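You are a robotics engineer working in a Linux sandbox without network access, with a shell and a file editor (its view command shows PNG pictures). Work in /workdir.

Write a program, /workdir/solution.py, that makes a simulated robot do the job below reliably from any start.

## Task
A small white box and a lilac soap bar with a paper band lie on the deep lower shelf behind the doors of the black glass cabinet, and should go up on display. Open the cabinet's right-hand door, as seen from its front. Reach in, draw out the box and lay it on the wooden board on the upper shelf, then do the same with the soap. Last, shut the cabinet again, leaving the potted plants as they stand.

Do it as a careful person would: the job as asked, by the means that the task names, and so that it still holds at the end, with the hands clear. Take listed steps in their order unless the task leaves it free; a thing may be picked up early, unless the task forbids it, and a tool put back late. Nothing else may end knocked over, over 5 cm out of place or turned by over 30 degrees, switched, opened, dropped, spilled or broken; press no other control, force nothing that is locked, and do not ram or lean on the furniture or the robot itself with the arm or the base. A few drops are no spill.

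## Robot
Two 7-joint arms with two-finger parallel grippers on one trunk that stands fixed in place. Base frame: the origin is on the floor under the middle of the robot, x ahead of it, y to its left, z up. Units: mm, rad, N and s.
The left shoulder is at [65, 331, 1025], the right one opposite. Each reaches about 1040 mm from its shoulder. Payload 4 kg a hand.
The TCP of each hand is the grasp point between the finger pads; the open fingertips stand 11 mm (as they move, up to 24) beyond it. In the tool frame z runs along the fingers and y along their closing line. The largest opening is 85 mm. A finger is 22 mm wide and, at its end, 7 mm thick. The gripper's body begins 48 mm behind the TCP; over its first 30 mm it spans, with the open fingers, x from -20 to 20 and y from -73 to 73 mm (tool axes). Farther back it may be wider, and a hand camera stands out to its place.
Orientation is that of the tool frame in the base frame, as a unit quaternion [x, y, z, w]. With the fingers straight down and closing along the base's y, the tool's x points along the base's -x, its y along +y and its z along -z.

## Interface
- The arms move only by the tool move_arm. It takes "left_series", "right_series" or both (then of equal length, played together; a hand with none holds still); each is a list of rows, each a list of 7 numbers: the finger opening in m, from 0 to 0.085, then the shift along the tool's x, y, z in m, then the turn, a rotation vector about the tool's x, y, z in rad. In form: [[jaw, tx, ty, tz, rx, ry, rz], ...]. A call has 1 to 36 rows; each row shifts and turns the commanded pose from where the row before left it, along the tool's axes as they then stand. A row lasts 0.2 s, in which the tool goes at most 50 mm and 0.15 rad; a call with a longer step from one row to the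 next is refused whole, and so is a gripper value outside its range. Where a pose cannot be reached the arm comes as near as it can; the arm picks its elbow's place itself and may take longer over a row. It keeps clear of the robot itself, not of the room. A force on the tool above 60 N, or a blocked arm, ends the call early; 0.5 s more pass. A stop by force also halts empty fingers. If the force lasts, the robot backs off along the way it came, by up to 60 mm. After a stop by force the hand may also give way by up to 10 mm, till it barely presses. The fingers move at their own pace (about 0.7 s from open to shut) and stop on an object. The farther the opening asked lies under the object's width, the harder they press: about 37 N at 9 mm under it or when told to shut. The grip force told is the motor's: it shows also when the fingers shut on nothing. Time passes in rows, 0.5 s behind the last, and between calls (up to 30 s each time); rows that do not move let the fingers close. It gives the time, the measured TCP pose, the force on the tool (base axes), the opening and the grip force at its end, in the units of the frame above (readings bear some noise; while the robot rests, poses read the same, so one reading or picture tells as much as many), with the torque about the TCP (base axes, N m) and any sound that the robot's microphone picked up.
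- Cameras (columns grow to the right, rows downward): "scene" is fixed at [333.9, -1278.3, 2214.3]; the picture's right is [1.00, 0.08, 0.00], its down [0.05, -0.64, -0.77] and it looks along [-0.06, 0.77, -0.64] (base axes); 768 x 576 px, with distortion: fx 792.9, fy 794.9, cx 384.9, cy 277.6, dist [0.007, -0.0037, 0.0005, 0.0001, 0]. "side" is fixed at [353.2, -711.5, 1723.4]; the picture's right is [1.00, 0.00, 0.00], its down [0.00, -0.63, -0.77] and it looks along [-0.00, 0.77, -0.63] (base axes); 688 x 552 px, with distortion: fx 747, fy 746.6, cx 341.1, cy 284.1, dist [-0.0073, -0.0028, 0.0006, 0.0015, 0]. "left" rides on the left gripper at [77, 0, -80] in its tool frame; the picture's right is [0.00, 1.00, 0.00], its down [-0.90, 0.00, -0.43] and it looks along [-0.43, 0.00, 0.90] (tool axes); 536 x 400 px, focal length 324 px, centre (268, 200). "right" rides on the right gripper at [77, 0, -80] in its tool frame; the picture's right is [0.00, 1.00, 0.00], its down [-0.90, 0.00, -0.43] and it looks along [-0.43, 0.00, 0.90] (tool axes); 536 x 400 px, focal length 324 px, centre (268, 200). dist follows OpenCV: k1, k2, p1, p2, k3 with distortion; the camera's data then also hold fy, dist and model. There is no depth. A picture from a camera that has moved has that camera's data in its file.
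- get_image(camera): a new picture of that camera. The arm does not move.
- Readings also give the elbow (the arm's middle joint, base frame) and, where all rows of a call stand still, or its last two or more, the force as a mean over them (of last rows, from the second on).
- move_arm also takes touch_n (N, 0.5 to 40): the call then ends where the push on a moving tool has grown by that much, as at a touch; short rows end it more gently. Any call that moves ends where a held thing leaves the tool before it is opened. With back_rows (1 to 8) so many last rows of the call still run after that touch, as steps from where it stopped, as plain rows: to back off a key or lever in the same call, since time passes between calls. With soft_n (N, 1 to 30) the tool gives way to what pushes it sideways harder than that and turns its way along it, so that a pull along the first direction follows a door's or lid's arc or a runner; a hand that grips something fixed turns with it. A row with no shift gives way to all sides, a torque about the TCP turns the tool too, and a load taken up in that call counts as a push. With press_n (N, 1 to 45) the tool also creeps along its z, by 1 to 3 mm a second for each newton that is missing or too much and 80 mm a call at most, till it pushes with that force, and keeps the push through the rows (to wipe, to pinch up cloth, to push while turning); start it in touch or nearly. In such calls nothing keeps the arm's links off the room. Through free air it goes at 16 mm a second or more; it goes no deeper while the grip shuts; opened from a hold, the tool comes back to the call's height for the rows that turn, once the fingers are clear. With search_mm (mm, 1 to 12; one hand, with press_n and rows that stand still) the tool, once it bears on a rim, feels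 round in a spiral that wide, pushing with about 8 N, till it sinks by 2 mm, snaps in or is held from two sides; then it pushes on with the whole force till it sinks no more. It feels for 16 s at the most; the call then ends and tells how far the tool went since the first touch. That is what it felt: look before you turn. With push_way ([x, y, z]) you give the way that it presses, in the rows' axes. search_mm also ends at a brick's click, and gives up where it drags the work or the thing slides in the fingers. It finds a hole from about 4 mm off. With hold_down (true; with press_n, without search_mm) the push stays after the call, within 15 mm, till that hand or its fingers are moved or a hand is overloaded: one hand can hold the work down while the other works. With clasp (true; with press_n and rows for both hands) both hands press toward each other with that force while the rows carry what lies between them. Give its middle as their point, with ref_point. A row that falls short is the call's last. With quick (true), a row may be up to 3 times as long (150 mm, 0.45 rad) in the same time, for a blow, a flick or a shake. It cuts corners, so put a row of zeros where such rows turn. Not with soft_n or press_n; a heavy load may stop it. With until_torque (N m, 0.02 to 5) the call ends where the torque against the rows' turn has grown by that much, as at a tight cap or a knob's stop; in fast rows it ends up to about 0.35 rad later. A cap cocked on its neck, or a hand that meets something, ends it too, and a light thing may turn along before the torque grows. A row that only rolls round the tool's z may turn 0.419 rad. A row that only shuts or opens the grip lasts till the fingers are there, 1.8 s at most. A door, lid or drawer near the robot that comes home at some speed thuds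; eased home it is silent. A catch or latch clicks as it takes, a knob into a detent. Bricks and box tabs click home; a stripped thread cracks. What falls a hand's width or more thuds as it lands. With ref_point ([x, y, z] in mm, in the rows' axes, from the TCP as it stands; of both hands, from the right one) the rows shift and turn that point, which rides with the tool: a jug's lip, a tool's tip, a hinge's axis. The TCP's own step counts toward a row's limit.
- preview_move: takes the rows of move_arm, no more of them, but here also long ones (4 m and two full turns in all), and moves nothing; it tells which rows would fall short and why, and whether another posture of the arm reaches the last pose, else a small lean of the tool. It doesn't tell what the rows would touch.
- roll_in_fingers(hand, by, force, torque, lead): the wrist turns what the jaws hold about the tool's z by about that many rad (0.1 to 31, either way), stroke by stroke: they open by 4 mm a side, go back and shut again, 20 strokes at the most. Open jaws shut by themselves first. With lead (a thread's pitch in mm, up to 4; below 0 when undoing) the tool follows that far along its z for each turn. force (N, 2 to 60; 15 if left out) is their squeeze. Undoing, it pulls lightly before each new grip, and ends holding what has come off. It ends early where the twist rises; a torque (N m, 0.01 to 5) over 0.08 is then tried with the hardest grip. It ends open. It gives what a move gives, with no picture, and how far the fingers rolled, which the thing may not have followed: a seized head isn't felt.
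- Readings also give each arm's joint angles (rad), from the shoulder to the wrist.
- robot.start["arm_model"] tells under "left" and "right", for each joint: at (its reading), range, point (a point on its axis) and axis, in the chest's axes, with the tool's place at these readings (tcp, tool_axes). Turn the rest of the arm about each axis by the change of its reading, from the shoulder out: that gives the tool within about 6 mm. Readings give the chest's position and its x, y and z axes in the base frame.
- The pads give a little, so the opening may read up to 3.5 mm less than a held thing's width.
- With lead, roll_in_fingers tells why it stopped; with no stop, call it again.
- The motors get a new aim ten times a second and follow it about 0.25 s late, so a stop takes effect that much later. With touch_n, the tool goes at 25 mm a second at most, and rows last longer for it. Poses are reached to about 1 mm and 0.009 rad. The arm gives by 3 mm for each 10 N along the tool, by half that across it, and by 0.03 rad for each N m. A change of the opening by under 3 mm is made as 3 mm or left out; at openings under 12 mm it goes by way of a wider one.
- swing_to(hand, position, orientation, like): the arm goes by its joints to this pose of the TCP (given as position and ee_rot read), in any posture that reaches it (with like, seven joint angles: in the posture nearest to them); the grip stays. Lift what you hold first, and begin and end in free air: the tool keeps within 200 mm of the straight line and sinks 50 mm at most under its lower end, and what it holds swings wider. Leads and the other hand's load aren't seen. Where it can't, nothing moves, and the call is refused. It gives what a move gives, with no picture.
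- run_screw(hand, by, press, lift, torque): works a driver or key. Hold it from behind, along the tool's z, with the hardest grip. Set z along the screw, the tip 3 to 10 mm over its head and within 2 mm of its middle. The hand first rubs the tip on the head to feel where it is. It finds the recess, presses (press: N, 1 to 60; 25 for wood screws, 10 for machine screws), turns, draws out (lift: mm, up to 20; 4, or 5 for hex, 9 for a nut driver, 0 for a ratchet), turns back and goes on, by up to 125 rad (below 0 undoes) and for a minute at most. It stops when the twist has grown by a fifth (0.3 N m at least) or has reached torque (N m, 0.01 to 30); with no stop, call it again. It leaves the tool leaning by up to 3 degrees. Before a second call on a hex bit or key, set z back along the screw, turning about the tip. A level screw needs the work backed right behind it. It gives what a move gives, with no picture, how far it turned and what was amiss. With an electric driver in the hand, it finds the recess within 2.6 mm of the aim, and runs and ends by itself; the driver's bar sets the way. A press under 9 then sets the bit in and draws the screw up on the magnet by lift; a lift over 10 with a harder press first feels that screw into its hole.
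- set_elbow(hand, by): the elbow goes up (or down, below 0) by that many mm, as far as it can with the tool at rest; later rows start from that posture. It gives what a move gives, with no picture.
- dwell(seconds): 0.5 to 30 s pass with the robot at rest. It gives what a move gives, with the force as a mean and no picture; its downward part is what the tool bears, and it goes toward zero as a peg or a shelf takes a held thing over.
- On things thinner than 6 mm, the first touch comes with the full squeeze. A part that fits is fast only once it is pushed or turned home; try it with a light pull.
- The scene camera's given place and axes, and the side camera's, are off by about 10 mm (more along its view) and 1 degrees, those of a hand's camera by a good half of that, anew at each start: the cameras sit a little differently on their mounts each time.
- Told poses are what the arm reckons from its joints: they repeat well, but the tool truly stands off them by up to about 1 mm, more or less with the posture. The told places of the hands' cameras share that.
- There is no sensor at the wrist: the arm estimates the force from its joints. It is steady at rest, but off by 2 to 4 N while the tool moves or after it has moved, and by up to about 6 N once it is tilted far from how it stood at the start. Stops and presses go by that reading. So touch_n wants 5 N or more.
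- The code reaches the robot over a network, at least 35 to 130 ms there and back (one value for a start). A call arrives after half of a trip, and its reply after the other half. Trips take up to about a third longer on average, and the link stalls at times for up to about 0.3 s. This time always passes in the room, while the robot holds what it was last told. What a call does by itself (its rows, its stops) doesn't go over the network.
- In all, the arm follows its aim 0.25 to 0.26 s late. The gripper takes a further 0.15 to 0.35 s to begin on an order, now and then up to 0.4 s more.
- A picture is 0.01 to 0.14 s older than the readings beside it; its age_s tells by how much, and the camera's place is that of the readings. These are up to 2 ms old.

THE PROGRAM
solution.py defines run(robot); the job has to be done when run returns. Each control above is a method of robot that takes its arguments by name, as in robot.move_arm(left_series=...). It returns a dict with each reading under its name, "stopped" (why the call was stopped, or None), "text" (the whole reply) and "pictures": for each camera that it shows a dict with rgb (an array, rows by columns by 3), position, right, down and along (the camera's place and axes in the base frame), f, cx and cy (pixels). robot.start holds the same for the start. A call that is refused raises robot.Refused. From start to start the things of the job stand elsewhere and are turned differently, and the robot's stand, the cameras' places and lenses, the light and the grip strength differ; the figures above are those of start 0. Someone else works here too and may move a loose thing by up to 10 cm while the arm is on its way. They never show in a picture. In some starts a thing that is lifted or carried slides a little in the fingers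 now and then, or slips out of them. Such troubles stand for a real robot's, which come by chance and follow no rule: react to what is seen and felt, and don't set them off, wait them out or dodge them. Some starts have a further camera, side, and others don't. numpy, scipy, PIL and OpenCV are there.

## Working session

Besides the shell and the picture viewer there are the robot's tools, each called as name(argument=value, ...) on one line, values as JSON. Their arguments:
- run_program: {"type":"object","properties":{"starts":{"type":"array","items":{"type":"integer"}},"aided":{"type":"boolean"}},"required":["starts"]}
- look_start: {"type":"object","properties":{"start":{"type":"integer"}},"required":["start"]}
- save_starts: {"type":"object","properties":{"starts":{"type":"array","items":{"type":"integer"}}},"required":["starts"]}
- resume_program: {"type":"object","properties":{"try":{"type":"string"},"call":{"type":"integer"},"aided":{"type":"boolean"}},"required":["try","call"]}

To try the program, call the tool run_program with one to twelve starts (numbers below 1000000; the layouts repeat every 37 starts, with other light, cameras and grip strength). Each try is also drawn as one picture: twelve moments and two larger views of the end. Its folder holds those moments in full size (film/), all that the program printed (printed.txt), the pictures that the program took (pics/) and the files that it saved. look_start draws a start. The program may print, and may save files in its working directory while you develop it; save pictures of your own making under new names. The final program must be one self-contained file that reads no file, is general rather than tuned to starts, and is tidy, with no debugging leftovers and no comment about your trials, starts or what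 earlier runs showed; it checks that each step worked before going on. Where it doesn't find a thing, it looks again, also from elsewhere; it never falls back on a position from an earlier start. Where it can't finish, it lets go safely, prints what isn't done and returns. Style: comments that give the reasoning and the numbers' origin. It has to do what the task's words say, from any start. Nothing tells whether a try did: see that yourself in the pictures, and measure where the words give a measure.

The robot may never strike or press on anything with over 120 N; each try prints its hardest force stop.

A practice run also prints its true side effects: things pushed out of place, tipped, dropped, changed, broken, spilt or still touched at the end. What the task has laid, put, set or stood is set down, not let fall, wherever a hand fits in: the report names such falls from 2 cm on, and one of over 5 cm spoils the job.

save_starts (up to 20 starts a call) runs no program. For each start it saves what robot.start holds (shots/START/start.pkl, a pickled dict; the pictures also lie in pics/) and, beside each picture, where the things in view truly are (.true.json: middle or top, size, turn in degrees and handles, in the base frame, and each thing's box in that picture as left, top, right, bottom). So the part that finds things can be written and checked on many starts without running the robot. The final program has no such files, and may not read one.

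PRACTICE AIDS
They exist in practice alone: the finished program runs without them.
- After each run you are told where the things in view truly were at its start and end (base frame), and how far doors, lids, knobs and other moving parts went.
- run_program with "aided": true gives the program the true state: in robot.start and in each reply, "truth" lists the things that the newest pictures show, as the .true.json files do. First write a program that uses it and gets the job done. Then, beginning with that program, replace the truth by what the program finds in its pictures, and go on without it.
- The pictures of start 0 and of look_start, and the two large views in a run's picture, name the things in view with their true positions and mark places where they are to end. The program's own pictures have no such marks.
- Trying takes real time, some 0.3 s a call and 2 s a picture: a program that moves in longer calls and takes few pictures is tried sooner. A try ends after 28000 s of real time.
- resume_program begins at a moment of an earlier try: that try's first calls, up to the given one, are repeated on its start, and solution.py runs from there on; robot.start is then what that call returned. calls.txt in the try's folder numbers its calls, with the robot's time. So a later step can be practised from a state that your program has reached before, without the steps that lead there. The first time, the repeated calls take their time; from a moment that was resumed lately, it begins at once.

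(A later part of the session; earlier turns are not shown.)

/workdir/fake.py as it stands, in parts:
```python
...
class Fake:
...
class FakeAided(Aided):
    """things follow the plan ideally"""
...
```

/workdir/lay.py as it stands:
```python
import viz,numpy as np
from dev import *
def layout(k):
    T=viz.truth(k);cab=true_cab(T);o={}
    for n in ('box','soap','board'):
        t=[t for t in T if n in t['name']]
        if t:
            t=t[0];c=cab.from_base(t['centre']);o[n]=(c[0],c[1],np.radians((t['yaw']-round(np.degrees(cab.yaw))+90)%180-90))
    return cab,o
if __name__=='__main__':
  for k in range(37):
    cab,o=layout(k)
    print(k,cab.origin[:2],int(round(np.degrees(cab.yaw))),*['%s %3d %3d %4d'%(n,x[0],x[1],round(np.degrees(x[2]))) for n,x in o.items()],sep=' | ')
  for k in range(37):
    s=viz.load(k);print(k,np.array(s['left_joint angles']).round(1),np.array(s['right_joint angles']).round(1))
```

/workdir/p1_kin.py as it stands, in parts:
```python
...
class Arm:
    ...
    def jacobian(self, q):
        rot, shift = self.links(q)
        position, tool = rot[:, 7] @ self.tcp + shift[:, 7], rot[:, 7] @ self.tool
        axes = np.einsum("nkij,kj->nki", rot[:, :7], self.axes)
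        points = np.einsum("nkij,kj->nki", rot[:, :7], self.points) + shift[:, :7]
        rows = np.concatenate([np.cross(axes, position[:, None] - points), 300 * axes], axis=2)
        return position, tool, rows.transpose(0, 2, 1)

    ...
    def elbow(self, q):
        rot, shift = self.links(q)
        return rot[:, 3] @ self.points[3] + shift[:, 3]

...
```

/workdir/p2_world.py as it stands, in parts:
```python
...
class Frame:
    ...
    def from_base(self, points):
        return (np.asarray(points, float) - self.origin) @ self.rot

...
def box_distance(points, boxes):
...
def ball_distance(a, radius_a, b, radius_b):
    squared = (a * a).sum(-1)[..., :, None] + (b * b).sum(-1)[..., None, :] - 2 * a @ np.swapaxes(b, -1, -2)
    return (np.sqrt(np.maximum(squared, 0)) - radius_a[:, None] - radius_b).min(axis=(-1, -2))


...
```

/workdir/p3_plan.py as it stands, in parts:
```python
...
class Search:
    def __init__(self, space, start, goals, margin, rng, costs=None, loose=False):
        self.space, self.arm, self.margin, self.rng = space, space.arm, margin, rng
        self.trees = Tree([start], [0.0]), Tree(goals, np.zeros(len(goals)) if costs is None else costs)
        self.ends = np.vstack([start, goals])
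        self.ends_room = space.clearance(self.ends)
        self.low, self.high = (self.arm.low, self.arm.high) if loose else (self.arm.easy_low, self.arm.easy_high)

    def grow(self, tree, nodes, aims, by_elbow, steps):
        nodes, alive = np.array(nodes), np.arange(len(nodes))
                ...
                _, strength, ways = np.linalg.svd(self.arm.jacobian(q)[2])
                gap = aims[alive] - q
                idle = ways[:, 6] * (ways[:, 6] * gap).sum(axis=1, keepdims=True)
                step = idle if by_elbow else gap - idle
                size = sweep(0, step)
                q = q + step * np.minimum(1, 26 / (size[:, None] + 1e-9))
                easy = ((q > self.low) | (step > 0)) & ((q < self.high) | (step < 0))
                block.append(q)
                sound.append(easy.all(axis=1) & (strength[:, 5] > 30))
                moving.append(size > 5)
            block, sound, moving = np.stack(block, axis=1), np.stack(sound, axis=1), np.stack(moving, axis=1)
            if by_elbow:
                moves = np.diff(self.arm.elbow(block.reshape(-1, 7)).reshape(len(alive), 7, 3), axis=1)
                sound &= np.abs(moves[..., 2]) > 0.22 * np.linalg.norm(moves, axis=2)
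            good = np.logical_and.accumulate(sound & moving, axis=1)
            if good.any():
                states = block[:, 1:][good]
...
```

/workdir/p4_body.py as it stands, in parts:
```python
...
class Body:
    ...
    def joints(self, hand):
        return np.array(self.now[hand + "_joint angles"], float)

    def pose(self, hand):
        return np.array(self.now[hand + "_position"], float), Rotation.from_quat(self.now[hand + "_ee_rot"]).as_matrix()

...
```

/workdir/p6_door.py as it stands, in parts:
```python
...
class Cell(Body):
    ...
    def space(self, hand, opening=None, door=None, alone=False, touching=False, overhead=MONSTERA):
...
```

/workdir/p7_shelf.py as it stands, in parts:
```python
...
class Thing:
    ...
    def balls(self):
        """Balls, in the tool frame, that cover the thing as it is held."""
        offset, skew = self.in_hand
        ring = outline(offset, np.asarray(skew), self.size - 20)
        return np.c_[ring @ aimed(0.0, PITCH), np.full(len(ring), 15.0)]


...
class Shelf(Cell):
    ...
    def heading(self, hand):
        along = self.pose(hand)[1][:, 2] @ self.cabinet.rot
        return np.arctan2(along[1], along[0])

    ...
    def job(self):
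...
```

```bash
cd /workdir && cat aided.py fake.py t_fake.py allfake.sh solution.py viz.py exp.py; tail -n 30 tmp/fake2.txt | cut -c1-200
```

```text
import pickle,time
from p7_shelf import *
from dev import true_cab,things_of
class Aided(Shelf):
    def __init__(s,robot):
        super().__init__(robot);s.cabinet=true_cab(things_of(robot.start['truth']));s.shots=[]
        for h in s.arms: s.shots.append(dict(tag='start',hand=h,pic=robot.start['pictures'][h],truth=things_of(robot.start['truth']),pose=s.pose(h),width=s.width(h),held=None,door=0,cab=(*s.cabinet.origin[:2],s.cabinet.yaw),q={h:s.joints(h) for h in s.arms}))
    def shot(s,hand,tag):
        r=s.robot.get_image(camera=hand)
        s.shots.append(dict(tag=tag,hand=hand,pic=r['pictures'][hand],truth=things_of(r['truth']),pose=s.pose(hand),width=s.width(hand),held=s.held and (s.held.name,s.held.in_hand),door=s.door,cab=(*s.cabinet.origin[:2],s.cabinet.yaw),q={h:s.joints(h) for h in s.arms}))
        return things_of(r['truth'])
    def sight_handle(s):
        s.shot('right','handle')
        if s.door==0 and not s.glide('right',*zip(s.bar_pose(0,s.way,BAR_BACK+45))):
            s.shot('right','handle_far');s.glide('right',*zip(s.bar_pose(0,s.way,BAR_BACK)))
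    def look(s,hand):
        for t in s.shot(hand,'look'):
            n=t['name'].split()[-1]
            if n in s.things and s.things[n] is not s.held:
                c=s.cabinet.from_base(t['centre']);th=s.things[n]
                foot=min((LOWER,UPPER,BOARD_TOP),key=lambda z:abs(z-c[2]+th.size[2]/2));c[2]=foot+th.size[2]/2
                th.centre,th.yaw=c,wrap(np.radians(t['yaw'])-s.cabinet.yaw,np.pi)
    def seek(s,hand,thing): s.survey(hand,False)
"""Kinematic stand-in for the robot: pinv tracking, no physics."""
import viz,json
from p3_plan import *
class Fake:
    class Refused(Exception): pass
    def __init__(s,k):
        s.start=viz.load(k);s.start['truth']=viz.truth(k);s.now=dict(s.start);s.arms={h:Arm(s.start,h) for h in ('left','right')};s.trace=[];s.calls=0
        for h in s.arms: s.set(h,np.array(s.start[h+'_joint angles']))
        s.start=dict(s.now)
    def set(s,h,q):
        p,R=s.arms[h].pose(q);s.now[h+'_joint angles']=q;s.now[h+'_position']=p;s.now[h+'_ee_rot']=Rotation.from_matrix(R).as_quat()
        s.trace.append((h,q))
    def move_arm(s,left_series=None,right_series=None,**k):
        h='left' if left_series else 'right';rows=np.array(left_series or right_series);a=s.arms[h];q=np.array(s.now[h+'_joint angles']);p,R=a.pose(q)
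        assert len(rows)<=36 and np.linalg.norm(rows[:,1:4],axis=1).max()<=.05 and np.linalg.norm(rows[:,4:],axis=1).max()<=.15,rows
        for r in rows:
            d=R@r[1:4]*500
            for i in range(2):
                p=p+d;R=R@turn(r[4:]/2);q=a.refine(q,p,R)[0][0]
            s.set(h,q)
        s.now[h+'_width']=rows[-1,0]*1000;s.now['t']+=.2*len(rows)+.6;s.calls+=1
        return dict(s.now)
    def set_elbow(s,hand,by):
        a=s.arms[hand];q=np.array(s.now[hand+'_joint angles']);p,R=a.pose(q);z=a.elbow(q)[0,2]+by
        for i in range(400):
            if abs(a.elbow(q)[0,2]-z)<5: break
            n=np.linalg.svd(a.jacobian(q)[2][0])[2][6]
            n*=np.sign((a.elbow(q+n*.001)-a.elbow(q))[0,2]*by)
            q2,ok=a.refine(q+n*.02,p,R)
            if not ok[0] or (a.elbow(q2)-a.elbow(q))[0,2]*by<=0: break
            q=q2[0];s.set(hand,q)
        s.now['t']+=1+i*.04;s.calls+=1
        return dict(s.now)
    def preview_move(s,**k): return {}
    def get_image(s,camera): return dict(s.now)
    def dwell(s,seconds): return dict(s.now)

import lay
from aided import *
class FakeAided(Aided):
    """things follow the plan ideally"""
    def __init__(s,robot,k):
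        super().__init__(robot);s.true={}
        for n,x in lay.layout(k)[1].items(): s.true[n]=[np.array([x[0],x[1],1056. if n=='board' else 756.]),x[2]]
    def sight_handle(s): pass
    def look(s,hand):
        for n,(c,y) in s.true.items():
            t=s.things[n]
            if t is s.held or (t.centre is not None and n!='board' and t.centre[2]>1000): continue
            t.centre,t.yaw=c.copy(),y
    def approach(s,hand,thing,*a):
        r=super().approach(hand,thing,*a)
        if r is None: s.kinds+='!'
        elif s.pending: s.true[thing.name]=s.pending
        return r
    def drag(s,hand,thing,d):
        s.kinds=getattr(s,'kinds','')+('d' if thing is s.wanted else 'X');s.pending=[d.centre+np.r_[s.rng.normal(0,3,2),0],d.yaw+s.rng.normal(0,.06)]
        super().drag(hand,thing,d);s.pending=None
    def grasp(s,hand,thing,d):
        s.kinds=getattr(s,'kinds','')+'g';s.pending=None
        return super().grasp(hand,thing,d)
    def next_stroke(s,hand,thing,skew):
        t=time.time();kind,d=super().next_stroke(hand,thing,skew);s.plan_time=getattr(s,'plan_time',0)+time.time()-t;s.wanted=thing
        if not kind: s.kinds=getattr(s,'kinds','')+'?'
        return kind,d
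    def grip(s,hand,opening):
        super().grip(hand,opening)
        if opening==0 and hand=='right' and s.way is not None and s.cabinet.from_base(s.pose(hand)[0])[0]<0: s.now['right_width']=8.
        return s.width(hand)
    def width(s,hand):
        if getattr(s,'way',None) is not None and hand=='right' and s.jaw[hand]==0 and s.cabinet.from_base(s.pose(hand)[0])[0]<10: return 8.
        return super().width(hand)
    def clamp(s,hand,thing,width): s.grip(hand,width);return True
    def holds(s,hand,width): return True
import sys,fake,time,io,contextlib,traceback
ks=[int(k) for k in sys.argv[1:] if k!='-v'] or range(37)
for k in ks:
    r=fake.Fake(k);c=fake.FakeAided(r,k);t=time.time();buf=io.StringIO();res='ok'
    try:
        with contextlib.redirect_stdout(sys.stdout if '-v' in sys.argv else buf): c.job()
    except fake.Stuck as e: res='STUCK '+str(e)
    except Exception: res=' | '.join(l.strip() for l in traceback.format_exc().split('\n')[-5:] if l.strip(' ^~'))[-200:]
    o=buf.getvalue();open(f'tmp/fake{k}.txt','w').write(o)
    print(k,res,'sim %.0f'%r.now['t'],'calls',r.calls,'cpu %.0f'%(time.time()-t),'plan %.0f'%getattr(c,'plan_time',0),getattr(c,'kinds',''),'elbows',o.count('elbow'),'paths',o.count('  path'),'miss',o.count('rows'),flush=True)
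export OMP_NUM_THREADS=1
timeout 570 python3 t_fake.py $(seq 0 2 36) > tmp/fa.txt 2>&1 & timeout 570 python3 t_fake.py $(seq 1 2 36) > tmp/fb.txt 2>&1; wait; cat tmp/fa.txt tmp/fb.txt | sort -n | cut -c1-250
import sys,pickle,time;sys.path.insert(0,'/workdir')
from aided import *
def run(robot):
    c=Aided(robot)
    try: c.job()
    finally:
        pickle.dump(c.log,open('log.pkl','wb'));pickle.dump(c.shots,open('shots.pkl','wb'))
import numpy as np,cv2,pickle,json,glob
from PIL import Image
from kin import *
def load(s): return pickle.load(open(f'shots/{s}/start.pkl','rb'))
def truth(s):
    T={}
    for f in glob.glob(f'shots/{s}/pics/*.true.json'):
        for t in json.load(open(f))['things']: T[(t['name'],tuple(t['centre']))]=t
    return list(T.values())
def cabpose(things):
    d=[t for t in things if 'near door' in t['name']][0]
    p=np.array(d['pivot'][:2]);c=np.array(d['centre'][:2])
    a=np.arctan2(*(c-p)[::-1])-np.arctan2(168,6)-np.radians(d['now'])
    a=np.radians(np.round(np.degrees(a)/15)*15)
    return np.array([p[0],p[1],a])
def c2b(cab,X):
    X=np.asarray(X,float);c,s=np.cos(cab[2]),np.sin(cab[2])
    return X@np.array([[c,s,0],[-s,c,0],[0,0,1]])+[cab[0],cab[1],0]
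def b2c(cab,X):
    X=np.asarray(X,float)-[cab[0],cab[1],0];c,s=np.cos(cab[2]),np.sin(cab[2])
    return X@np.array([[c,-s,0],[s,c,0],[0,0,1]])
def proj(p,X):
    d=np.asarray(X,float)-p['position'];z=d@p['along'];x=d@p['right']/z;y=d@p['down']/z
    if 'dist' in p:
        k1,k2,p1,p2,k3=p['dist'];r=x*x+y*y;g=1+k1*r+k2*r*r
        x,y=x*g+2*p1*x*y+p2*(r+2*x*x),y*g+p1*(r+2*y*y)+2*p2*x*y
    return np.stack([p['cx']+p['f']*x,p['cy']+p.get('fy',p['f'])*y],-1),z
def canvas(p,k=2): return cv2.resize(np.ascontiguousarray(p['rgb']),None,fx=k,fy=k,interpolation=cv2.INTER_CUBIC)
def line(im,p,a,b,col=(255,0,0),k=2):
    X=np.linspace(a,b,30);uv,z=proj(p,X);uv=uv[z>30]*k
    if len(uv)>1: cv2.polylines(im,[np.round((np.clip(uv,-5000,5000)-.5)*16).astype(np.int32)],False,col,1,cv2.LINE_AA,4)
def boxedges(lo,hi):
    E=[]
    for ax in range(3):
        o=[i for i in range(3) if i!=ax]
        for a in (lo,hi):
            for b in (lo,hi):
                p=np.array(lo,float);p[o[0]]=a[o[0]];p[o[1]]=b[o[1]];q=p.copy();q[ax]=hi[ax];E.append((p,q))
    return E
from aided import *
def resume(robot,door=90):
    c=Aided.__new__(Aided);Shelf.__init__(c,robot);c.shots=[]
    import json,os
    c.cabinet=Frame(*CAB);c.door=np.radians(door);c.jaw['right']=0
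    return c
def tell(c,tag,h='left',look=True):
    if look: c.look(h)
    print(tag,'F',(c.force(h)@c.cabinet.rot).round(1),'w %.1f %.1f'%(c.width(h),c.squeeze(h)),'tcp',c.cabinet.from_base(c.pose(h)[0]).round(1),[(t.name,t.centre[:2].round(),round(np.degrees(t.yaw))) for t in (c.box,c.soap)])
def steer(c,t,to,h0,h1,opening,depth,pitch=np.radians(27),h='left'):
    share=np.linspace(0,1,6)[:,None]
    cen=t.centre+share*(np.r_[to,t.centre[2]]-t.centre);axes=aimed(np.radians(h0+(h1-h0)*share[:,0]),pitch)
    at=cen+[0,0,13-depth]-axes@[-11.,0,tip_reach(opening)]
    P=np.concatenate([at[:1]+[0,0,20],at[:1]+[0,0,8],at,at[-1:]+[0,0,20]]);A=axes[[0,0,0,1,2,3,4,5,5]]
    P,A=c.in_base(P,A);c.jaw[h]=opening
    print('steer',t.name,to,h0,h1,'open',opening,'depth',depth,'room',c.hand_room(h,at[None],axes[None],opening))
    for i in range(2):
        seen=t.centre
        if c.reach(c.space(h),P[None],A[None],c.space(h,touching=True),4.) is None: print('no reach');return
        c.grip(h,opening);c.look(h)
        if np.linalg.norm(t.centre-seen)<3: break
        print('moved');return steer(c,t,to,h0,h1,opening,depth,pitch,h)
    c.glide(h,P[1:3],A[1:3],6);tell(c,'  down')
    c.glide(h,P[3:8],A[3:8],8);tell(c,'  drag')
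    c.glide(h,P[8:],A[8:],8);tell(c,'  up')
  path right share 1.0 rounds 3 cost 1080 t 2.0
make way 458
  path left share 1.0 rounds 9 cost 780 t 2.0
way 90.0 [ 0.96  -1.    -1.001]
handle 8.0 [0. 0. 0.]
door 4.0 [0. 0. 0.] 8.0 [0. 0. 0.] {}
door 27.7 [0. 0. 0.] 8.0 [0. 0. 0.] {}
door 48.5 [0. 0. 0.] 8.0 [0. 0. 0.] {}
door 69.2 [0. 0. 0.] 8.0 [0. 0. 0.] {}
door 90.0 [0. 0. 0.] 8.0 [0. 0. 0.] {}
  path left share 1.0 rounds 29 cost 2396 t 31.8
   elbow 38 miss 2
  plans [80]
  grasp box [241. 216. 756.] 0 heading 1 skew -1 along -10 open 67 
  no path left share 1.0 goals 14 ends [16. 13. 13. 13. 13. 13.]
  path left share 0.7 rounds 93 cost 4627 t 41.0
   elbow 44 miss 14
picked box 73.28
  no path left share 1.0 goals 1022 ends [12. 54. 54. 51. 52. 24.]
  path left share 0.7 rounds 66 cost 3061 t 73.3
   elbow 14 miss 29
   rows 20 miss 127 [-0.17 -0.06 -0.1  -0.   -0.09  0.08  0.08] [-0.39 -0.22 -1.08  2.13 -2.13 -0.56  1.61]
  path left share 1.0 rounds 3 cost 205 t 87.8
  lay at [ 110.  100. 1076.] -34.0 cost 99.0
  down [0. 0. 0.] [ 101.242  105.612 1086.962]
laid box [ 109.526  100.227 1076.   ] -33.84950957467088 97.56
  no path left share 1.0 goals 213 ends [ 7. 25. 42. 44. 44. 44.]
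  no path left share 0.7 goals 213 ends [ 7. 25. 42. 44. 44. 44.]
  no path left share 0.7 goals 213 ends [ 7. 25. 42. 44. 44. 44.]
  no path left share 0.5 goals 213 ends [ 7. 25. 42. 44. 44. 44.]
```

View /workdir/start0/pics/000_scene.png

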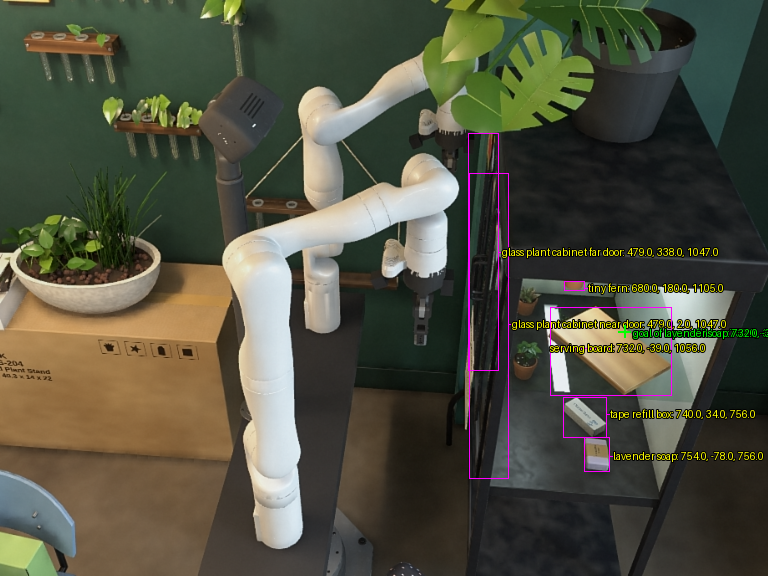

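```bash
cd /workdir && export OMP_NUM_THREADS=1 && cat > tmp/dbg2.py <<'E'
import sys;sys.path.insert(0,'/workdir')
import fake,io,contextlib
from p7_shelf import *
r=fake.Fake(2);c=fake.FakeAided(r,2)
try:
    with contextlib.redirect_stdout(io.StringIO()): c.job()
except Stuck as e: print(e)
a=c.arms['left'];q=c.joints('left');print(q.round(2),a.easy_low.round(2),a.easy_high.round(2))
print(np.linalg.svd(a.jacobian(q)[2][0])[1]);print(c.cabinet.from_base(c.pose('left')[0]),np.degrees(c.heading('left')),c.cabinet.from_base(a.elbow(q)))
sp=c.space('left');at,rad=a.balls(q,sp.hand)
for f,b in sp.solids:
    for bb in b:
        d=box_distance(f.from_base(at[0]),bb[None])-rad
        if d.min()<30: print(bb.ravel(),d.argmin(),d.min().round())
print('other',ball_distance(at[:,sp.moving],rad[sp.moving],*sp.other), (box_distance(at[:,sp.moving],TRUNK)-rad[sp.moving]).min())
print(c.cabinet.from_base(at[0,:30]).round()[[5,6,7,8,9,10,18,22,24,25,28]])
E
python3 tmp/dbg2.py
```

```text
the hand finds no way into the cabinet
[-0.85  0.38 -1.35  2.02 -1.75 -0.11  2.12] [-2.78 -1.93 -2.78  0.3  -2.78 -1.77 -2.78] [2.78 1.93 2.78 2.26 2.78 1.77 2.78]
[973.257 727.834 499.709 194.712 119.166  20.162]
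[  55.571  136.25  1106.473] -33.85427081606969 [[-371.02   465.95  1417.708]]
[ -50.  -20. 1063.   50.   20. 1089.] 42 7.0
[-110.  -70. 1049.  110.   70. 1063.] 49 24.0
other [312.819] 233.8995361328125
[[-454.  338. 1025.]
 [-481.  361. 1025.]
 [-379.  451. 1424.]
 [-363.  481. 1411.]
 [-152.  285. 1282.]
 [-173.  280. 1259.]
 [-338.  430. 1395.]
 [-234.  343. 1321.]
 [-188.  304. 1288.]
 [-136.  264. 1250.]
 [ -64.  216. 1196.]]
```

```bash
cd /workdir && export OMP_NUM_THREADS=1 && python3 - <<'E'
s=open('p3_plan.py').read()
s=s.replace("""if loose else (self.arm.easy_low, self.arm.easy_high)
""","""if loose else (self.arm.easy_low, self.arm.easy_high)
        self.weakest = min(12.0 if loose else 30.0, 0.8 * np.linalg.svd(self.arm.jacobian(start)[2][0])[1][5])
""")
s=s.replace("(strength[:, 5] > 30))","(strength[:, 5] > self.weakest))")
open('p3_plan.py','w').write(s)
E
python3 t_fake.py 2
```

```text
2 ok sim 163 calls 68 cpu 28 plan 0 gg elbows 5 paths 11 miss 1
```

run_program(starts=[13,0,2,6,10,34,1,24,9,5,8,28], aided=true)

```text
start 13: the program ran to its end; ended at 236 s after 109 calls; force stops 0; side effects: none; picture: runs/021_start13/film.png
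truly, at the start (base frame, mm): glass plant cabinet near door middle [529.0, -48.0, 1047.0], turned to 0.0 degrees (shut 0.0, open 105.0); tape refill box middle [821.0, 5.0, 756.0], turned 82.0 degrees; serving board middle [782.0, -49.0, 1056.0], turned 179.0 degrees; lavender soap middle [844.0, -106.0, 756.0], turned 45.0 degrees; glass plant cabinet far door middle [529.0, 288.0, 1047.0], turned to 0.0 degrees (shut 0.0, open 105.0); tiny pilea middle [651.0, 256.0, 1100.0], turned -45.0 degrees; tiny fern middle [677.0, 376.0, 1107.0], turned 160.0 degrees
truly, at the end (base frame, mm): glass plant cabinet near door middle [529.0, -48.0, 1047.0], turned to -0.0 degrees (shut 0.0, open 105.0); tape refill box middle [824.0, -21.0, 1076.0], turned 4.0 degrees; serving board middle [782.0, -49.0, 1056.0], turned 179.0 degrees; lavender soap middle [724.0, -48.0, 1076.0], turned 93.0 degrees; glass plant cabinet far door middle [529.0, 288.0, 1047.0], turned to 0.0 degrees (shut 0.0, open 105.0); tiny pilea middle [651.0, 256.0, 1100.0], turned -45.0 degrees; tiny fern middle [746.0, 130.0, 1105.0], turned -43.0 degrees; tiny fern middle [677.0, 376.0, 1107.0], turned 160.0 degrees; tiny pothos middle [670.0, 129.0, 795.0], turned 51.0 degrees
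truly, parts that move: glass plant cabinet near door turns from 0 (shut) to 105 (open) degrees: 0 at the start, 0 to 90.3 on the way, -0 at the end; glass plant cabinet far door turns from 0 (shut) to 105 (open) degrees: 0 at the start, 0 to 0 on the way, 0 at the end
{}
door 69.2 [-0.1 -2.9 -0.8] 8.0 [0.  0.  0.3] {}
door 90.0 [ 0.2 -4.5  1.8] 8.0 [0.  0.  0.3] {}
  path left share 1.0 rounds 13 cost 1665 t 42.1
  plans [None, None, 445]
  drag box [298. 221. 756.] 82 to [141.  67. 756.] 13 spread 38.0
  no path left share 1.0 goals 26 ends [44. 10. 10. 10. 10. 10.]
  path left share 0.7 rounds 121 cost 3067 t 62.5
   elbow -5 miss 45
   pressing [3.7 3.  4.5]
   now [143.  69. 756.] 21.000000000000004
  plans [None, 218]
  drag box [143.  69. 756.] 21 to [134. 121. 756.] 3 spread 27.0
  path left share 1.0 rounds 0 cost 291 t 106.6
   pressing [1.6 1.5 4.5]
   now [133. 120. 756.] 4.000000000000005
  plans [53]
  grasp box [133. 120. 756.] 4 heading 4 skew 0 along -10 open 69 
  path left share 1.0 rounds 5 cost 623 t 118.1
  clamp 34.1030303030303 39.2 12.7
picked box 131.0
  path left share 1.0 rounds 29 cost 1596 t 131.0
   elbow 79 miss 46
  lay at [ 303.  197. 1076.] 5.0 cost 77.0
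  down [0.7 1.6 4.2] [ 291.7  194.6 1088.4]
laid box [ 301.  195. 1076.] 4.000000000000005 151.9
  plans [None, 251]
  drag soap [321. 110. 756.] 45 to [307. 103. 756.] 62 spread 53.0
  path left share 1.0 rounds 25 cost 1786 t 157.8
   elbow -68 miss 21
   pressing [0.1 3.6 2.8]
   now [305. 105. 756.] 56.0
  plans [93]
  grasp soap [305. 105. 756.] 56 heading -32 skew -2 along -4 open 85 across
  path left share 1.0 rounds 1 cost 359 t 176.6
  clamp 68.33333333333333 75.2 21.3
picked soap 186.4
  path left share 1.0 rounds 0 cost 1008 t 186.4
  lay at [ 201.  168. 1076.] 94.0 cost 38.0
  down [0.9 2.2 2.9] [ 197.3  168.4 1089.3]
laid soap [ 201.  168. 1076.] -86.99999999999999 202.6
make way 135
  path left share 1.0 rounds 23 cost 1915 t 204.8
   rows 24 miss 77 [-0.1  -0.   -0.11  0.    0.01  0.    0.  ] [1.82 0.04 0.66 1.91 1.04 1.07 0.42]
  path left share 1.0 rounds 9 cost 1317 t 211.4
   rows 24 miss 95 [ 0.11 -0.09  0.   -0.01  0.07  0.   -0.12] [ 1.56 -0.32  1.32  1.8   0.02  1.56  0.93]
  path left share 1.0 rounds 3 cost 562 t 217.2
door 66.8 [-0.4 -2.  -0.8] 8.0 [ 0.  -0.2  0.3] {}
door 43.6 [-1.3  2.2 -0.1] 8.0 [ 0.  -0.2  0.3] {}
door 23.3 [-1.8  2.2 -0.5] 8.0 [ 0.  -0.2  0.3] {}
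door 3.0 [-0.8  3.9  0.8] 8.0 [ 0.  -0.2  0.3] {}
door 0.8 [3.  4.8 0.8] 8.0 [ 0.  -0.   0.3] {'heard': 'click'}
STOPPED stopped in row 4 (right hand): the force on the tool changed by as much as was asked; the commanded pose now lies on the row's line, as far along as the tool got [-2.8  1.6  1.1]
door -1.0 [-2.8  1.6  1.1] 8.0 [0.  0.2 0.3] {}

start 0: the program ran to its end; ended at 201 s after 106 calls; force stops 0; side effects: none; picture: runs/021_start0/film.png
truly, at the start (base frame, mm): glass plant cabinet near door middle [479.0, 2.0, 1047.0], turned to 0.0 degrees (shut 0.0, open 105.0); tape refill box middle [740.0, 34.0, 756.0], turned 128.0 degrees; serving board middle [732.0, -39.0, 1056.0], turned 128.0 degrees; lavender soap middle [754.0, -78.0, 756.0], turned 87.0 degrees; glass plant cabinet far door middle [479.0, 338.0, 1047.0], turned to 0.0 degrees (shut 0.0, open 105.0); tiny pilea middle [585.0, 306.0, 1100.0], turned -45.0 degrees; tiny fern middle [611.0, 426.0, 1107.0], turned 160.0 degrees; tiny fern middle [680.0, 180.0, 1105.0], turned -43.0 degrees
truly, at the end (base frame, mm): glass plant cabinet near door middle [479.0, 2.0, 1047.0], turned to -0.0 degrees (shut 0.0, open 105.0); tape refill box middle [762.0, -73.0, 1076.0], turned 175.0 degrees; serving board middle [732.0, -39.0, 1056.0], turned 128.0 degrees; lavender soap middle [705.0, 0.0, 1076.0], turned 85.0 degrees; glass plant cabinet far door middle [479.0, 338.0, 1047.0], turned to 0.0 degrees (shut 0.0, open 105.0); tiny pilea middle [585.0, 306.0, 1100.0], turned -45.0 degrees; tiny fern middle [680.0, 180.0, 1105.0], turned -43.0 degrees; tiny pothos middle [604.0, 179.0, 795.0], turned 51.0 degrees; tiny fern middle [611.0, 426.0, 1107.0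], turned 160.0 degrees
truly, parts that move: glass plant cabinet near door turns from 0 (shut) to 105 (open) degrees: 0 at the start, 0 to 90.2 on the way, -0 at the end; glass plant cabinet far door turns from 0 (shut) to 105 (open) degrees: 0 at the start, 0 to 0 on the way, 0 at the end
coverage {'left': np.int64(174), 'right': np.int64(0)}
  path right share 1.0 rounds 12 cost 2394 t 0.0
way 90.0 [ 0.611 -1.     0.154]
handle 7.9 [ 0.2 -1.3 -0.6]
door 4.0 [ 0.3 -2.5 -1.2] 7.9 [0. 0. 0.] {}
door 27.7 [ 0.8 -4.8 -2.1] 7.9 [0. 0. 0.] {}
door 48.5 [-0.1 -3.7 -0.4] 7.9 [ 0.  -0.3  0. ] {}
door 69.2 [-1.2 -3.9  1.6] 7.9 [ 0.  -0.4  0. ] {}
door 90.0 [-1.5 -3.5  0.9] 7.9 [ 0.  -0.5  0. ] {}
  path left share 1.0 rounds 32 cost 2393 t 33.9
   elbow 18 miss 17
  path left share 1.0 rounds 83 cost 2492 t 49.3
  plans [None, 261]
  drag box [267. 200. 756.] -52 to [192. 164. 756.] -26 spread 29.0
  path left share 1.0 rounds 46 cost 2539 t 70.6
   elbow -81 miss 20
   elbow 1 miss 50
   rows 10 miss 66 [ 0.02  0.07  0.07  0.    0.04 -0.05 -0.12] [ 1.28  1.44  1.27  1.88  0.52 -0.72 -1.71]
  path left share 1.0 rounds 0 cost 0 t 81.0
  plans [None, None, 599]
  drag box [205. 249. 756.] -53 to [182. 242. 756.] -34 spread 57.0
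  path left share 1.0 rounds 64 cost 2227 t 82.5
   elbow 179 miss 36
   pressing [-2.8  3.   7.3]
   now [181. 242. 756.] -36.999999999999986
  plans [None, 283]
  drag box [181. 242. 756.] -37 to [186. 174. 756.] -28 spread 33.0
  path left share 1.0 rounds 0 cost 416 t 104.9
   pressing [-0.7  3.7  5.5]
   now [186. 174. 756.] -29.00000000000003
  plans [78]
  grasp box [186. 174. 756.] -29 heading -26 skew -3 along -9 open 77 
  path left share 1.0 rounds 0 cost 754 t 115.0
  clamp 34.1030303030303 39.2 15.1
picked box 127.3
  lay at [ 290.   92. 1076.] -5.0 cost 78.0
  down [-0.6  1.5  3.8] [ 280.7   93.9 1087.6]
laid box [ 289.   93. 1076.] -4.999999999999995 142.9
  plans [81]
  grasp soap [281.  88. 756.] 87 heading -3 skew 0 along -10 open 85 across
  clamp 68.36363636363636 74.9 21.6
picked soap 157.2
  lay at [ 231.  166. 1076.] 86.0 cost 45.0
  down [-1.2  2.3  3.8] [ 220.3  167.1 1088.3]
laid soap [ 232.  166. 1076.] 85.0 171.3
make way 203
  path left share 1.0 rounds 42 cost 2174 t 173.1
   elbow 8 miss 7
door 66.8 [-1.9 -3.3  0.3] 7.9 [ 0.  -0.6  0. ] {}
door 43.6 [-1.6 -3.2 -2.5] 7.9 [ 0.  -0.6  0. ] {}
door 23.3 [ 0.6 -2.1 -5.1] 7.9 [ 0.  -0.7  0. ] {}
door 3.0 [ 1.6 -2.1 -0.6] 7.9 [ 0.  -0.7 -0.3] {}
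STOPPED stopped in row 5 (right hand): the force on the tool changed by as much as was asked; the commanded pose now lies on the row's line, as far along as the tool got [ 3.4  0.4 -0.7]
door 0.8 [ 3.4  0.4 -0.7] 7.9 [ 0.  -0.7 -0.3] {'heard': 'click'}

start 2: the program ran to its end; ended at 217 s after 96 calls; force stops 0; side effects: none; picture: runs/021_start2/film.png
truly, at the start (base frame, mm): glass plant cabinet near door middle [529.0, 152.0, 1047.0], turned to 0.0 degrees (shut 0.0, open 105.0); tape refill box middle [764.0, 200.0, 756.0], turned 0.0 degrees; serving board middle [676.0, 115.0, 1056.0], turned -156.0 degrees; lavender soap middle [781.0, 79.0, 756.0], turned -172.0 degrees; glass plant cabinet far door middle [529.0, 488.0, 1047.0], turned to 0.0 degrees (shut 0.0, open 105.0); tiny fern middle [710.0, 330.0, 1105.0], turned -43.0 degrees
truly, at the end (base frame, mm): glass plant cabinet near door middle [529.0, 152.0, 1047.0], turned to -0.0 degrees (shut 0.0, open 105.0); tape refill box middle [631.0, 92.0, 1076.0], turned -35.0 degrees; serving board middle [676.0, 115.0, 1056.0], turned -156.0 degrees; lavender soap middle [712.0, 139.0, 1076.0], turned 155.0 degrees; glass plant cabinet far door middle [529.0, 488.0, 1047.0], turned to 0.0 degrees (shut 0.0, open 105.0); tiny fern middle [641.0, 576.0, 1107.0], turned 160.0 degrees; tiny pilea middle [615.0, 456.0, 1100.0], turned -45.0 degrees; tiny fern middle [710.0, 330.0, 1105.0], turned -43.0 degrees; tiny succulent middle [655.0, 577.0, 778.0], turned 7.0 degrees; tiny pothos middle [634.0, 329.0, 795.0], turned 51.0 degrees; tiny fern middle [726.0, 454.0, 799.0], turned -49.0 degrees
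truly, parts that move: glass plant cabinet near door turns from 0 (shut) to 105 (open) degrees: 0 at the start, 0 to 90 on the way, -0 at the end; glass plant cabinet far door turns from 0 (shut) to 105 (open) degrees: 0 at the start, 0 to 0 on the way, 0 at the end

   elbow -130 miss 11
  clamp 37.27272727272727 39.4 7.6
picked box 67.7
  no path left share 1.0 goals 988 ends [11. 48. 48. 48. 48. 48.]
  no path left share 0.7 goals 988 ends [11. 48. 48. 48. 48. 48.]
  path left share 0.7 rounds 81 cost 4089 t 67.7
   rows 24 miss 69 [-0.02 -0.05 -0.06 -0.    0.14 -0.01 -0.15] [ 1.94 -0.88  1.9   2.18 -0.13  0.53  1.88]
  path left share 1.0 rounds 3 cost 926 t 90.0
  lay at [ 108.  108. 1076.] -35.0 cost 86.0
STOPPED stopped in row 4 (left hand): the force on the tool changed by as much as was asked; the commanded pose now lies on the row's line, as far along as the tool got [-1.2 -1.7  0.6]
  down [-1.2 -1.7  0.6] [ 100.4  113.4 1098.4]
laid box [ 108.  108. 1076.] -35.0 100.8
  path left share 1.0 rounds 72 cost 3998 t 100.8
   elbow -5 miss 26
   rows 17 miss 85 [-0.09 -0.03 -0.13  0.   -0.01 -0.07  0.08] [ 0.35  0.88  0.37  2.19 -2.42  1.21  2.83]
  path left share 1.0 rounds 21 cost 1041 t 120.3
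   elbow -10 miss 20
  plans [102]
  grasp soap [258.  95. 756.] 8 heading 2 skew 6 along -8 open 85 
  path left share 1.0 rounds 72 cost 3464 t 124.3
   elbow 36 miss 8
   elbow 10 miss 7
  clamp 43.54545454545455 50.0 22.5
picked soap 150.0
  no path left share 1.0 goals 1069 ends [13. 53. 53. 51. 43. 39.]
  path left share 0.7 rounds 39 cost 2418 t 150.0
   elbow -12 miss 27
   rows 8 miss 69 [-0.09  0.   -0.09 -0.    0.   -0.   -0.01] [ 0.97 -0.06  0.04  2.12 -1.88 -0.8   1.4 ]
  path left share 1.0 rounds 0 cost 22 t 169.1
  path left share 1.0 rounds 75 cost 3047 t 170.1
   elbow -24 miss 19
  lay at [ 189.  155. 1076.] -26.0 cost 44.0
STOPPED stopped in row 5 (left hand): the force on the tool changed by as much as was asked; the commanded pose now lies on the row's line, as far along as the tool got [-0.1 -3.2 -0.2]
  down [-0.1 -3.2 -0.2] [ 182.   159.  1092.9]
laid soap [ 189.  155. 1076.] -24.99999999999997 191.8
  path left share 1.0 rounds 0 cost 525 t 191.8
make way 419
  path left share 1.0 rounds 24 cost 1222 t 194.5
door 66.8 [-1.3 -2.4  8.4] 8.2 [0.  0.8 0.5] {}
door 43.6 [-1.9 -3.3  5. ] 8.2 [0.  0.8 1.3] {}
door 23.3 [ 0.6 -7.   3.9] 8.2 [0.  0.8 1.6] {}
door 3.0 [-1.3 -8.9  6.9] 8.2 [0.  0.2 1.8] {}
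door 0.8 [-0.3 -6.6  4.7] 8.2 [ 0.  -0.7  2.3] {'heard': 'click'}
STOPPED stopped in row 4 (right hand): the force on the tool changed by as much as was asked; the commanded pose now lies on the row's line, as far along as the tool got [-0.2 -1.4  4.4]
door -1.0 [-0.2 -1.4  4.4] 8.2 [ 0.  -1.3  2.6] {}

start 6: the program ran to its end; ended at 233 s after 101 calls; force stops 0; side effects: none; picture: runs/021_start6/film.png
truly, at the start (base frame, mm): glass plant cabinet near door middle [429.0, -248.0, 1047.0], turned to 0.0 degrees (shut 0.0, open 105.0); tape refill box middle [703.0, -193.0, 756.0], turned -40.0 degrees; serving board middle [568.0, -306.0, 1056.0], turned -2.0 degrees; lavender soap middle [685.0, -329.0, 756.0], turned -105.0 degrees; tiny fern middle [545.0, 176.0, 1107.0], turned 160.0 degrees; glass plant cabinet far door middle [429.0, 88.0, 1047.0], turned to 0.0 degrees (shut 0.0, open 105.0); tiny pilea middle [519.0, 56.0, 1100.0], turned -45.0 degrees; tiny succulent middle [559.0, 177.0, 778.0], turned 7.0 degrees
truly, at the end (base frame, mm): glass plant cabinet near door middle [429.0, -248.0, 1047.0], turned to -0.0 degrees (shut 0.0, open 105.0); tape refill box middle [525.0, -327.0, 1076.0], turned -25.0 degrees; serving board middle [568.0, -306.0, 1056.0], turned -2.0 degrees; lavender soap middle [635.0, -295.0, 1076.0], turned -109.0 degrees; glass plant cabinet far door middle [429.0, 88.0, 1047.0], turned to 0.0 degrees (shut 0.0, open 105.0); tiny pilea middle [519.0, 56.0, 1100.0], turned -45.0 degrees; tiny fern middle [614.0, -70.0, 1105.0], turned -43.0 degrees; tiny fern middle [545.0, 176.0, 1107.0], turned 160.0 degrees; tiny pothos middle [538.0, -71.0, 795.0], turned 51.0 degrees
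truly, parts that move: glass plant cabinet near door turns from 0 (shut) to 105 (open) degrees: 0 at the start, 0 to 60 on the way, -0 at the end; glass plant cabinet far door turns from 0 (shut) to 105 (open) degrees: 0 at the start, 0 to 0 on the way, 0 at the end
coverage {'left': np.int64(92), 'right': np.int64(0)}
  path right share 1.0 rounds 60 cost 3260 t 0.0
   elbow 14 miss 35
way 59.99999999999999 [ 0.96  -1.     0.004]
handle 7.9 [-1.3 -0.4 -0.1]
door 4.0 [ 0.8 -0.7  0.8] 7.9 [0. 0. 0.] {}
door 24.6 [ 1.6 -3.   0.1] 7.9 [0. 0. 0.] {}
door 42.3 [ 2.8 -4.   0.1] 7.9 [ 0. -0.  0.] {}
door 60.0 [ 3.4 -4.1 -0.4] 7.9 [ 0.  -0.2  0. ] {}
  path left share 1.0 rounds 49 cost 2814 t 37.6
   elbow -6 miss 32
  path left share 1.0 rounds 41 cost 3129 t 53.7
  plans [None, None, 379]
  drag box [280. 223. 756.] -40 to [205. 233. 756.] -14 spread 27.0
  path left share 1.0 rounds 63 cost 1950 t 77.6
   pressing [1.9 2.3 4.8]
   now [204. 232. 756.] -18.0
  plans [None, 244]
  drag box [204. 232. 756.] -18 to [230. 195. 756.] -7 spread 22.0
  path left share 1.0 rounds 1 cost 509 t 107.0
   pressing [1.6 0.6 5.7]
   now [228. 195. 756.] -9.0
  plans [60]
  grasp box [228. 195. 756.] -9 heading -8 skew -1 along -9 open 78 
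  clamp 37.303030303030305 39.6 7.1
picked box 128.6
  path left share 1.0 rounds 14 cost 1672 t 128.6
  lay at [ 103.   87. 1076.] -24.0 cost 123.0
  down [-1.2  1.4  4.4] [  94.7   92.  1089. ]
laid box [ 102.   89. 1076.] -24.000000000000007 157.9
  plans [77]
  grasp soap [262.  87. 756.] 75 heading -15 skew -0 along -11 open 85 across
  path left share 1.0 rounds 39 cost 1828 t 163.0
   elbow 15 miss 13
  clamp 68.36363636363636 75.1 30.4
picked soap 181.1
  path left share 1.0 rounds 6 cost 1149 t 181.1
  path left share 1.0 rounds 1 cost 464 t 194.2
  lay at [ 211.  122. 1076.] 72.0 cost 63.0
  down [0.5 1.6 6.8] [ 200.7  125.  1088.3]
laid soap [ 212.  121. 1076.] 71.00000000000001 203.8
make way 55
  path left share 1.0 rounds 73 cost 3091 t 206.2
   elbow 20 miss 193
  path left share 1.0 rounds 2 cost 928 t 214.3
door 40.0 [-2.4 -4.   0.6] 7.9 [ 0.  -0.3  0. ] {}
door 20.1 [-0.7 -3.4 -0.7] 7.9 [ 0.  -0.5  0. ] {}
door 3.0 [-2.7 -3.1  2.3] 7.9 [ 0.  -0.5  0. ] {}
STOPPED stopped in row 5 (right hand): the force on the tool changed by as much as was asked; the commanded pose now lies on the row's line, as far along as the tool got [ 1.6 -0.5  0.5]
door 0.8 [ 1.6 -0.5  0.5] 7.9 [ 0.  -0.5  0. ] {'heard': 'click'}

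start 10: the program ran to its end; ended at 206 s after 101 calls; force stops 0; side effects: none; picture: runs/021_start10/film.png
truly, at the start (base frame, mm): glass plant cabinet near door middle [579.0, -98.0, 1047.0], turned to 0.0 degrees (shut 0.0, open 105.0); tape refill box middle [842.0, -50.0, 756.0], turned 0.0 degrees; serving board middle [818.0, -109.0, 1056.0], turned 16.0 degrees; lavender soap middle [809.0, -135.0, 756.0], turned -150.0 degrees; glass plant cabinet far door middle [579.0, 238.0, 1047.0], turned to 0.0 degrees (shut 0.0, open 105.0); tiny pilea middle [692.0, 206.0, 1100.0], turned -45.0 degrees; tiny fern middle [787.0, 80.0, 1105.0], turned -43.0 degrees
truly, at the end (base frame, mm): glass plant cabinet near door middle [579.0, -98.0, 1047.0], turned to -0.0 degrees (shut 0.0, open 105.0); tape refill box middle [870.0, -112.0, 1076.0], turned -12.0 degrees; serving board middle [818.0, -109.0, 1056.0], turned 16.0 degrees; lavender soap middle [773.0, -115.0, 1076.0], turned 176.0 degrees; glass plant cabinet far door middle [579.0, 238.0, 1047.0], turned to 0.0 degrees (shut 0.0, open 105.0); tiny pilea middle [692.0, 206.0, 1100.0], turned -45.0 degrees; tiny fern middle [719.0, 326.0, 1107.0], turned 160.0 degrees; tiny fern middle [787.0, 80.0, 1105.0], turned -43.0 degrees; tiny pothos middle [711.0, 79.0, 795.0], turned 51.0 degrees; tiny succulent middle [733.0, 327.0, 778.0], turned 7.0 degrees; tiny fern middle [804.0, 204.0, 799.0], turned -49.0 degrees
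truly, parts that move: glass plant cabinet near door turns from 0 (shut) to 105 (open) degrees: 0 at the start, 0 to 100 on the way, -0 at the end; glass plant cabinet far door turns from 0 (shut) to 105 (open) degrees: 0 at the start, 0 to 0 on the way, 0 at the end
coverage {'left': np.int64(112), 'right': np.int64(140)}
duck left 103.35663896362985 [30. 29. 28. 27.]
  path right share 1.0 rounds 10 cost 2217 t 2.8
make way 217
  path left share 1.0 rounds 0 cost 156 t 2.8
way 100.0 [ 0.96  -1.    -0.491]
handle 8.1 [ 1.4 -3.3 -1.2]
door 4.0 [ 1.8 -1.2  0.9] 8.1 [ 0. -0.  0.] {}
door 24.4 [ 0.5 -2.  -0.8] 8.1 [ 0. -0.  0.] {}
door 44.7 [ 1.3  1.  -0.5] 8.1 [ 0. -0.  0.] {}
door 65.1 [-0.8  1.6 -0.8] 8.1 [ 0. -0.  0.] {}
door 82.5 [-0.2  1.5 -0.2] 8.1 [ 0. -0.  0.] {}
door 100.0 [1.8 0.8 0.5] 8.1 [ 0. -0.  0.] {}
  path right share 1.0 rounds 62 cost 3167 t 43.9
  path right share 1.0 rounds 84 cost 3571 t 64.5
   elbow 16 miss 6
   elbow 3 miss 25
  plans [82]
  grasp box [269. 216. 756.] 0 heading 0 skew -0 along -17 open 57 
  path right share 1.0 rounds 23 cost 1362 t 87.5
   elbow -43 miss 4
  clamp 37.27272727272727 39.7 9.1
picked box 99.5
  path right share 1.0 rounds 12 cost 1173 t 99.5
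  lay at [ 296.  155. 1076.] -12.0 cost 108.0
  down [ 1.5 -0.5  0.1] [ 280.   157.6 1088.2]
laid box [ 297.  154. 1076.] -12.000000000000004 119.8
  plans [None, 221]
  drag soap [236. 131. 756.] 30 to [235. 161. 756.] 14 spread 36.0
   pressing [1.7 0.6 1.5]
   now [231. 159. 756.] 22.999999999999993
  plans [102]
  grasp soap [231. 159. 756.] 23 heading 17 skew 6 along -8 open 81 
  path right share 1.0 rounds 4 cost 645 t 137.3
  clamp 43.333333333333336 49.9 33.8
picked soap 149.7
  lay at [ 199.  150. 1076.] -5.0 cost 50.0
  down [ 0.  -0.3  0.2] [ 191.9  151.5 1088.2]
laid soap [ 200.  151. 1076.] -4.000000000000005 166.0
  path right share 1.0 rounds 35 cost 2774 t 168.4
handle 8.1 [-1.7 -2.  -2.2]
door 79.4 [-1.6  1.7  0. ] 8.1 [ 0. -0.  0.] {}
door 58.8 [-1.1  1.7 -0.4] 8.1 [ 0. -0.  0.] {}
door 38.3 [-1.6  1.1 -1.1] 8.1 [ 0. -0.  0.] {}
door 20.6 [-1.1  0.6  0.1] 8.1 [ 0. -0.  0.] {}
door 3.0 [0.1 1.  0.4] 8.1 [ 0. -0.  0.] {}
door 0.8 [ 4.9  4.6 -0.3] 8.1 [ 0. -0.  0.] {'heard': 'click'}
STOPPED stopped in row 4 (right hand): the force on the tool changed by as much as was asked; the commanded pose now lies on the row's line, as far along as the tool got [-2.  -0.3 -0.5]
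door -1.0 [-2.  -0.3 -0.5] 8.1 [0.  0.2 0. ] {}

start 34: the program crashed; ended at 112 s after 43 calls; force stops 2, the hardest at 77 N; side effects: none; picture: runs/021_start34/film.png
truly, at the start (base frame, mm): glass plant cabinet near door middle [529.0, -248.0, 1047.0], turned to 0.0 degrees (shut 0.0, open 105.0); tape refill box middle [823.0, -201.0, 756.0], turned -110.0 degrees; serving board middle [768.0, -259.0, 1056.0], turned 154.0 degrees; lavender soap middle [793.0, -328.0, 756.0], turned -15.0 degrees; glass plant cabinet far door middle [529.0, 88.0, 1047.0], turned to 0.0 degrees (shut 0.0, open 105.0); tiny pilea middle [613.0, 56.0, 1100.0], turned -45.0 degrees; tiny fern middle [640.0, 176.0, 1107.0], turned 160.0 degrees; tiny fern middle [708.0, -70.0, 1105.0], turned -43.0 degrees
truly, at the end (base frame, mm): glass plant cabinet near door middle [359.0, -454.0, 1047.0], turned to 105.0 degrees (shut 0.0, open 105.0); tape refill box middle [823.0, -201.0, 756.0], turned -110.0 degrees; serving board middle [768.0, -259.0, 1056.0], turned 154.0 degrees; lavender soap middle [793.0, -328.0, 756.0], turned -15.0 degrees; tiny fern middle [708.0, -70.0, 1105.0], turned -43.0 degrees; tiny pothos middle [632.0, -71.0, 795.0], turned 51.0 degrees; glass plant cabinet far door middle [529.0, 88.0, 1047.0], turned to 0.0 degrees (shut 0.0, open 105.0); tiny pilea middle [613.0, 56.0, 1100.0], turned -45.0 degrees; tiny fern middle [725.0, 54.0, 799.0], turned -49.0 degrees; tiny fern middle [640.0, 176.0, 1107.0], turned 160.0 degrees; tiny succulent middle [654.0, 177.0, 778.0], turned 7.0 degrees
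truly, parts that move: glass plant cabinet near door turns from 0 (shut) to 105 (open) degrees: 0 at the start, 0 to 105 on the way, 105 at the end; glass plant cabinet far door turns from 0 (shut) to 105 (open) degrees: 0 at the start, 0 to 2.8 on the way, 0 at the end
e 1.0 rounds 72 cost 501 t 102.1
STOPPED stopped in row 24 (right hand): the force on the tool passed its limit at 77 N (the readings are from after the stop); the commanded pose is now the measured one [-0.1 -3.5 -3. ]
Traceback (most recent call last):
  File "solution.py", line 5, in run
    try: c.job()
         ~~~~~^^
  File "/workdir/p7_shelf.py", line 351, in job
    self.put_on_show(hand, thing)
    ~~~~~~~~~~~~~~~~^^^^^^^^^^^^^
  File "/workdir/p7_shelf.py", line 333, in put_on_show
    self.survey(hand, upper=False)
    ~~~~~~~~~~~^^^^^^^^^^^^^^^^^^^
  File "/workdir/p7_shelf.py", line 193, in survey
    if not any(self.go_near(hand, np.array(way), (10, 45, 10), np.radians(26)) for way in (spots, spots[-1:])):
           ~~~^^^^^^^^^^^^^^^^^^^^^^^^^^^^^^^^^^^^^^^^^^^^^^^^^^^^^^^^^^^^^^^^^^^^^^^^^^^^^^^^^^^^^^^^^^^^^^^^
  File "/workdir/p7_shelf.py", line 193, in <genexpr>
    if not any(self.go_near(hand, np.array(way), (10, 45, 10), np.radians(26)) for way in (spots, spots[-1:])):
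               ~~~~~~~~~~~~^^^^^^^^^^^^^^^^^^^^^^^^^^^^^^^^^^^^^^^^^^^^^^^^^^^
  File "/workdir/p7_shelf.py", line 176, in go_near
    k = self.reach(self.space(hand), positions, axes, room=12.0) if len(d.cost) else None
        ~~~~~~~~~~^^^^^^^^^^^^^^^^^^^^^^^^^^^^^^^^^^^^^^^^^^^^^^
  File "/workdir/p4_body.py", line 171, in reach
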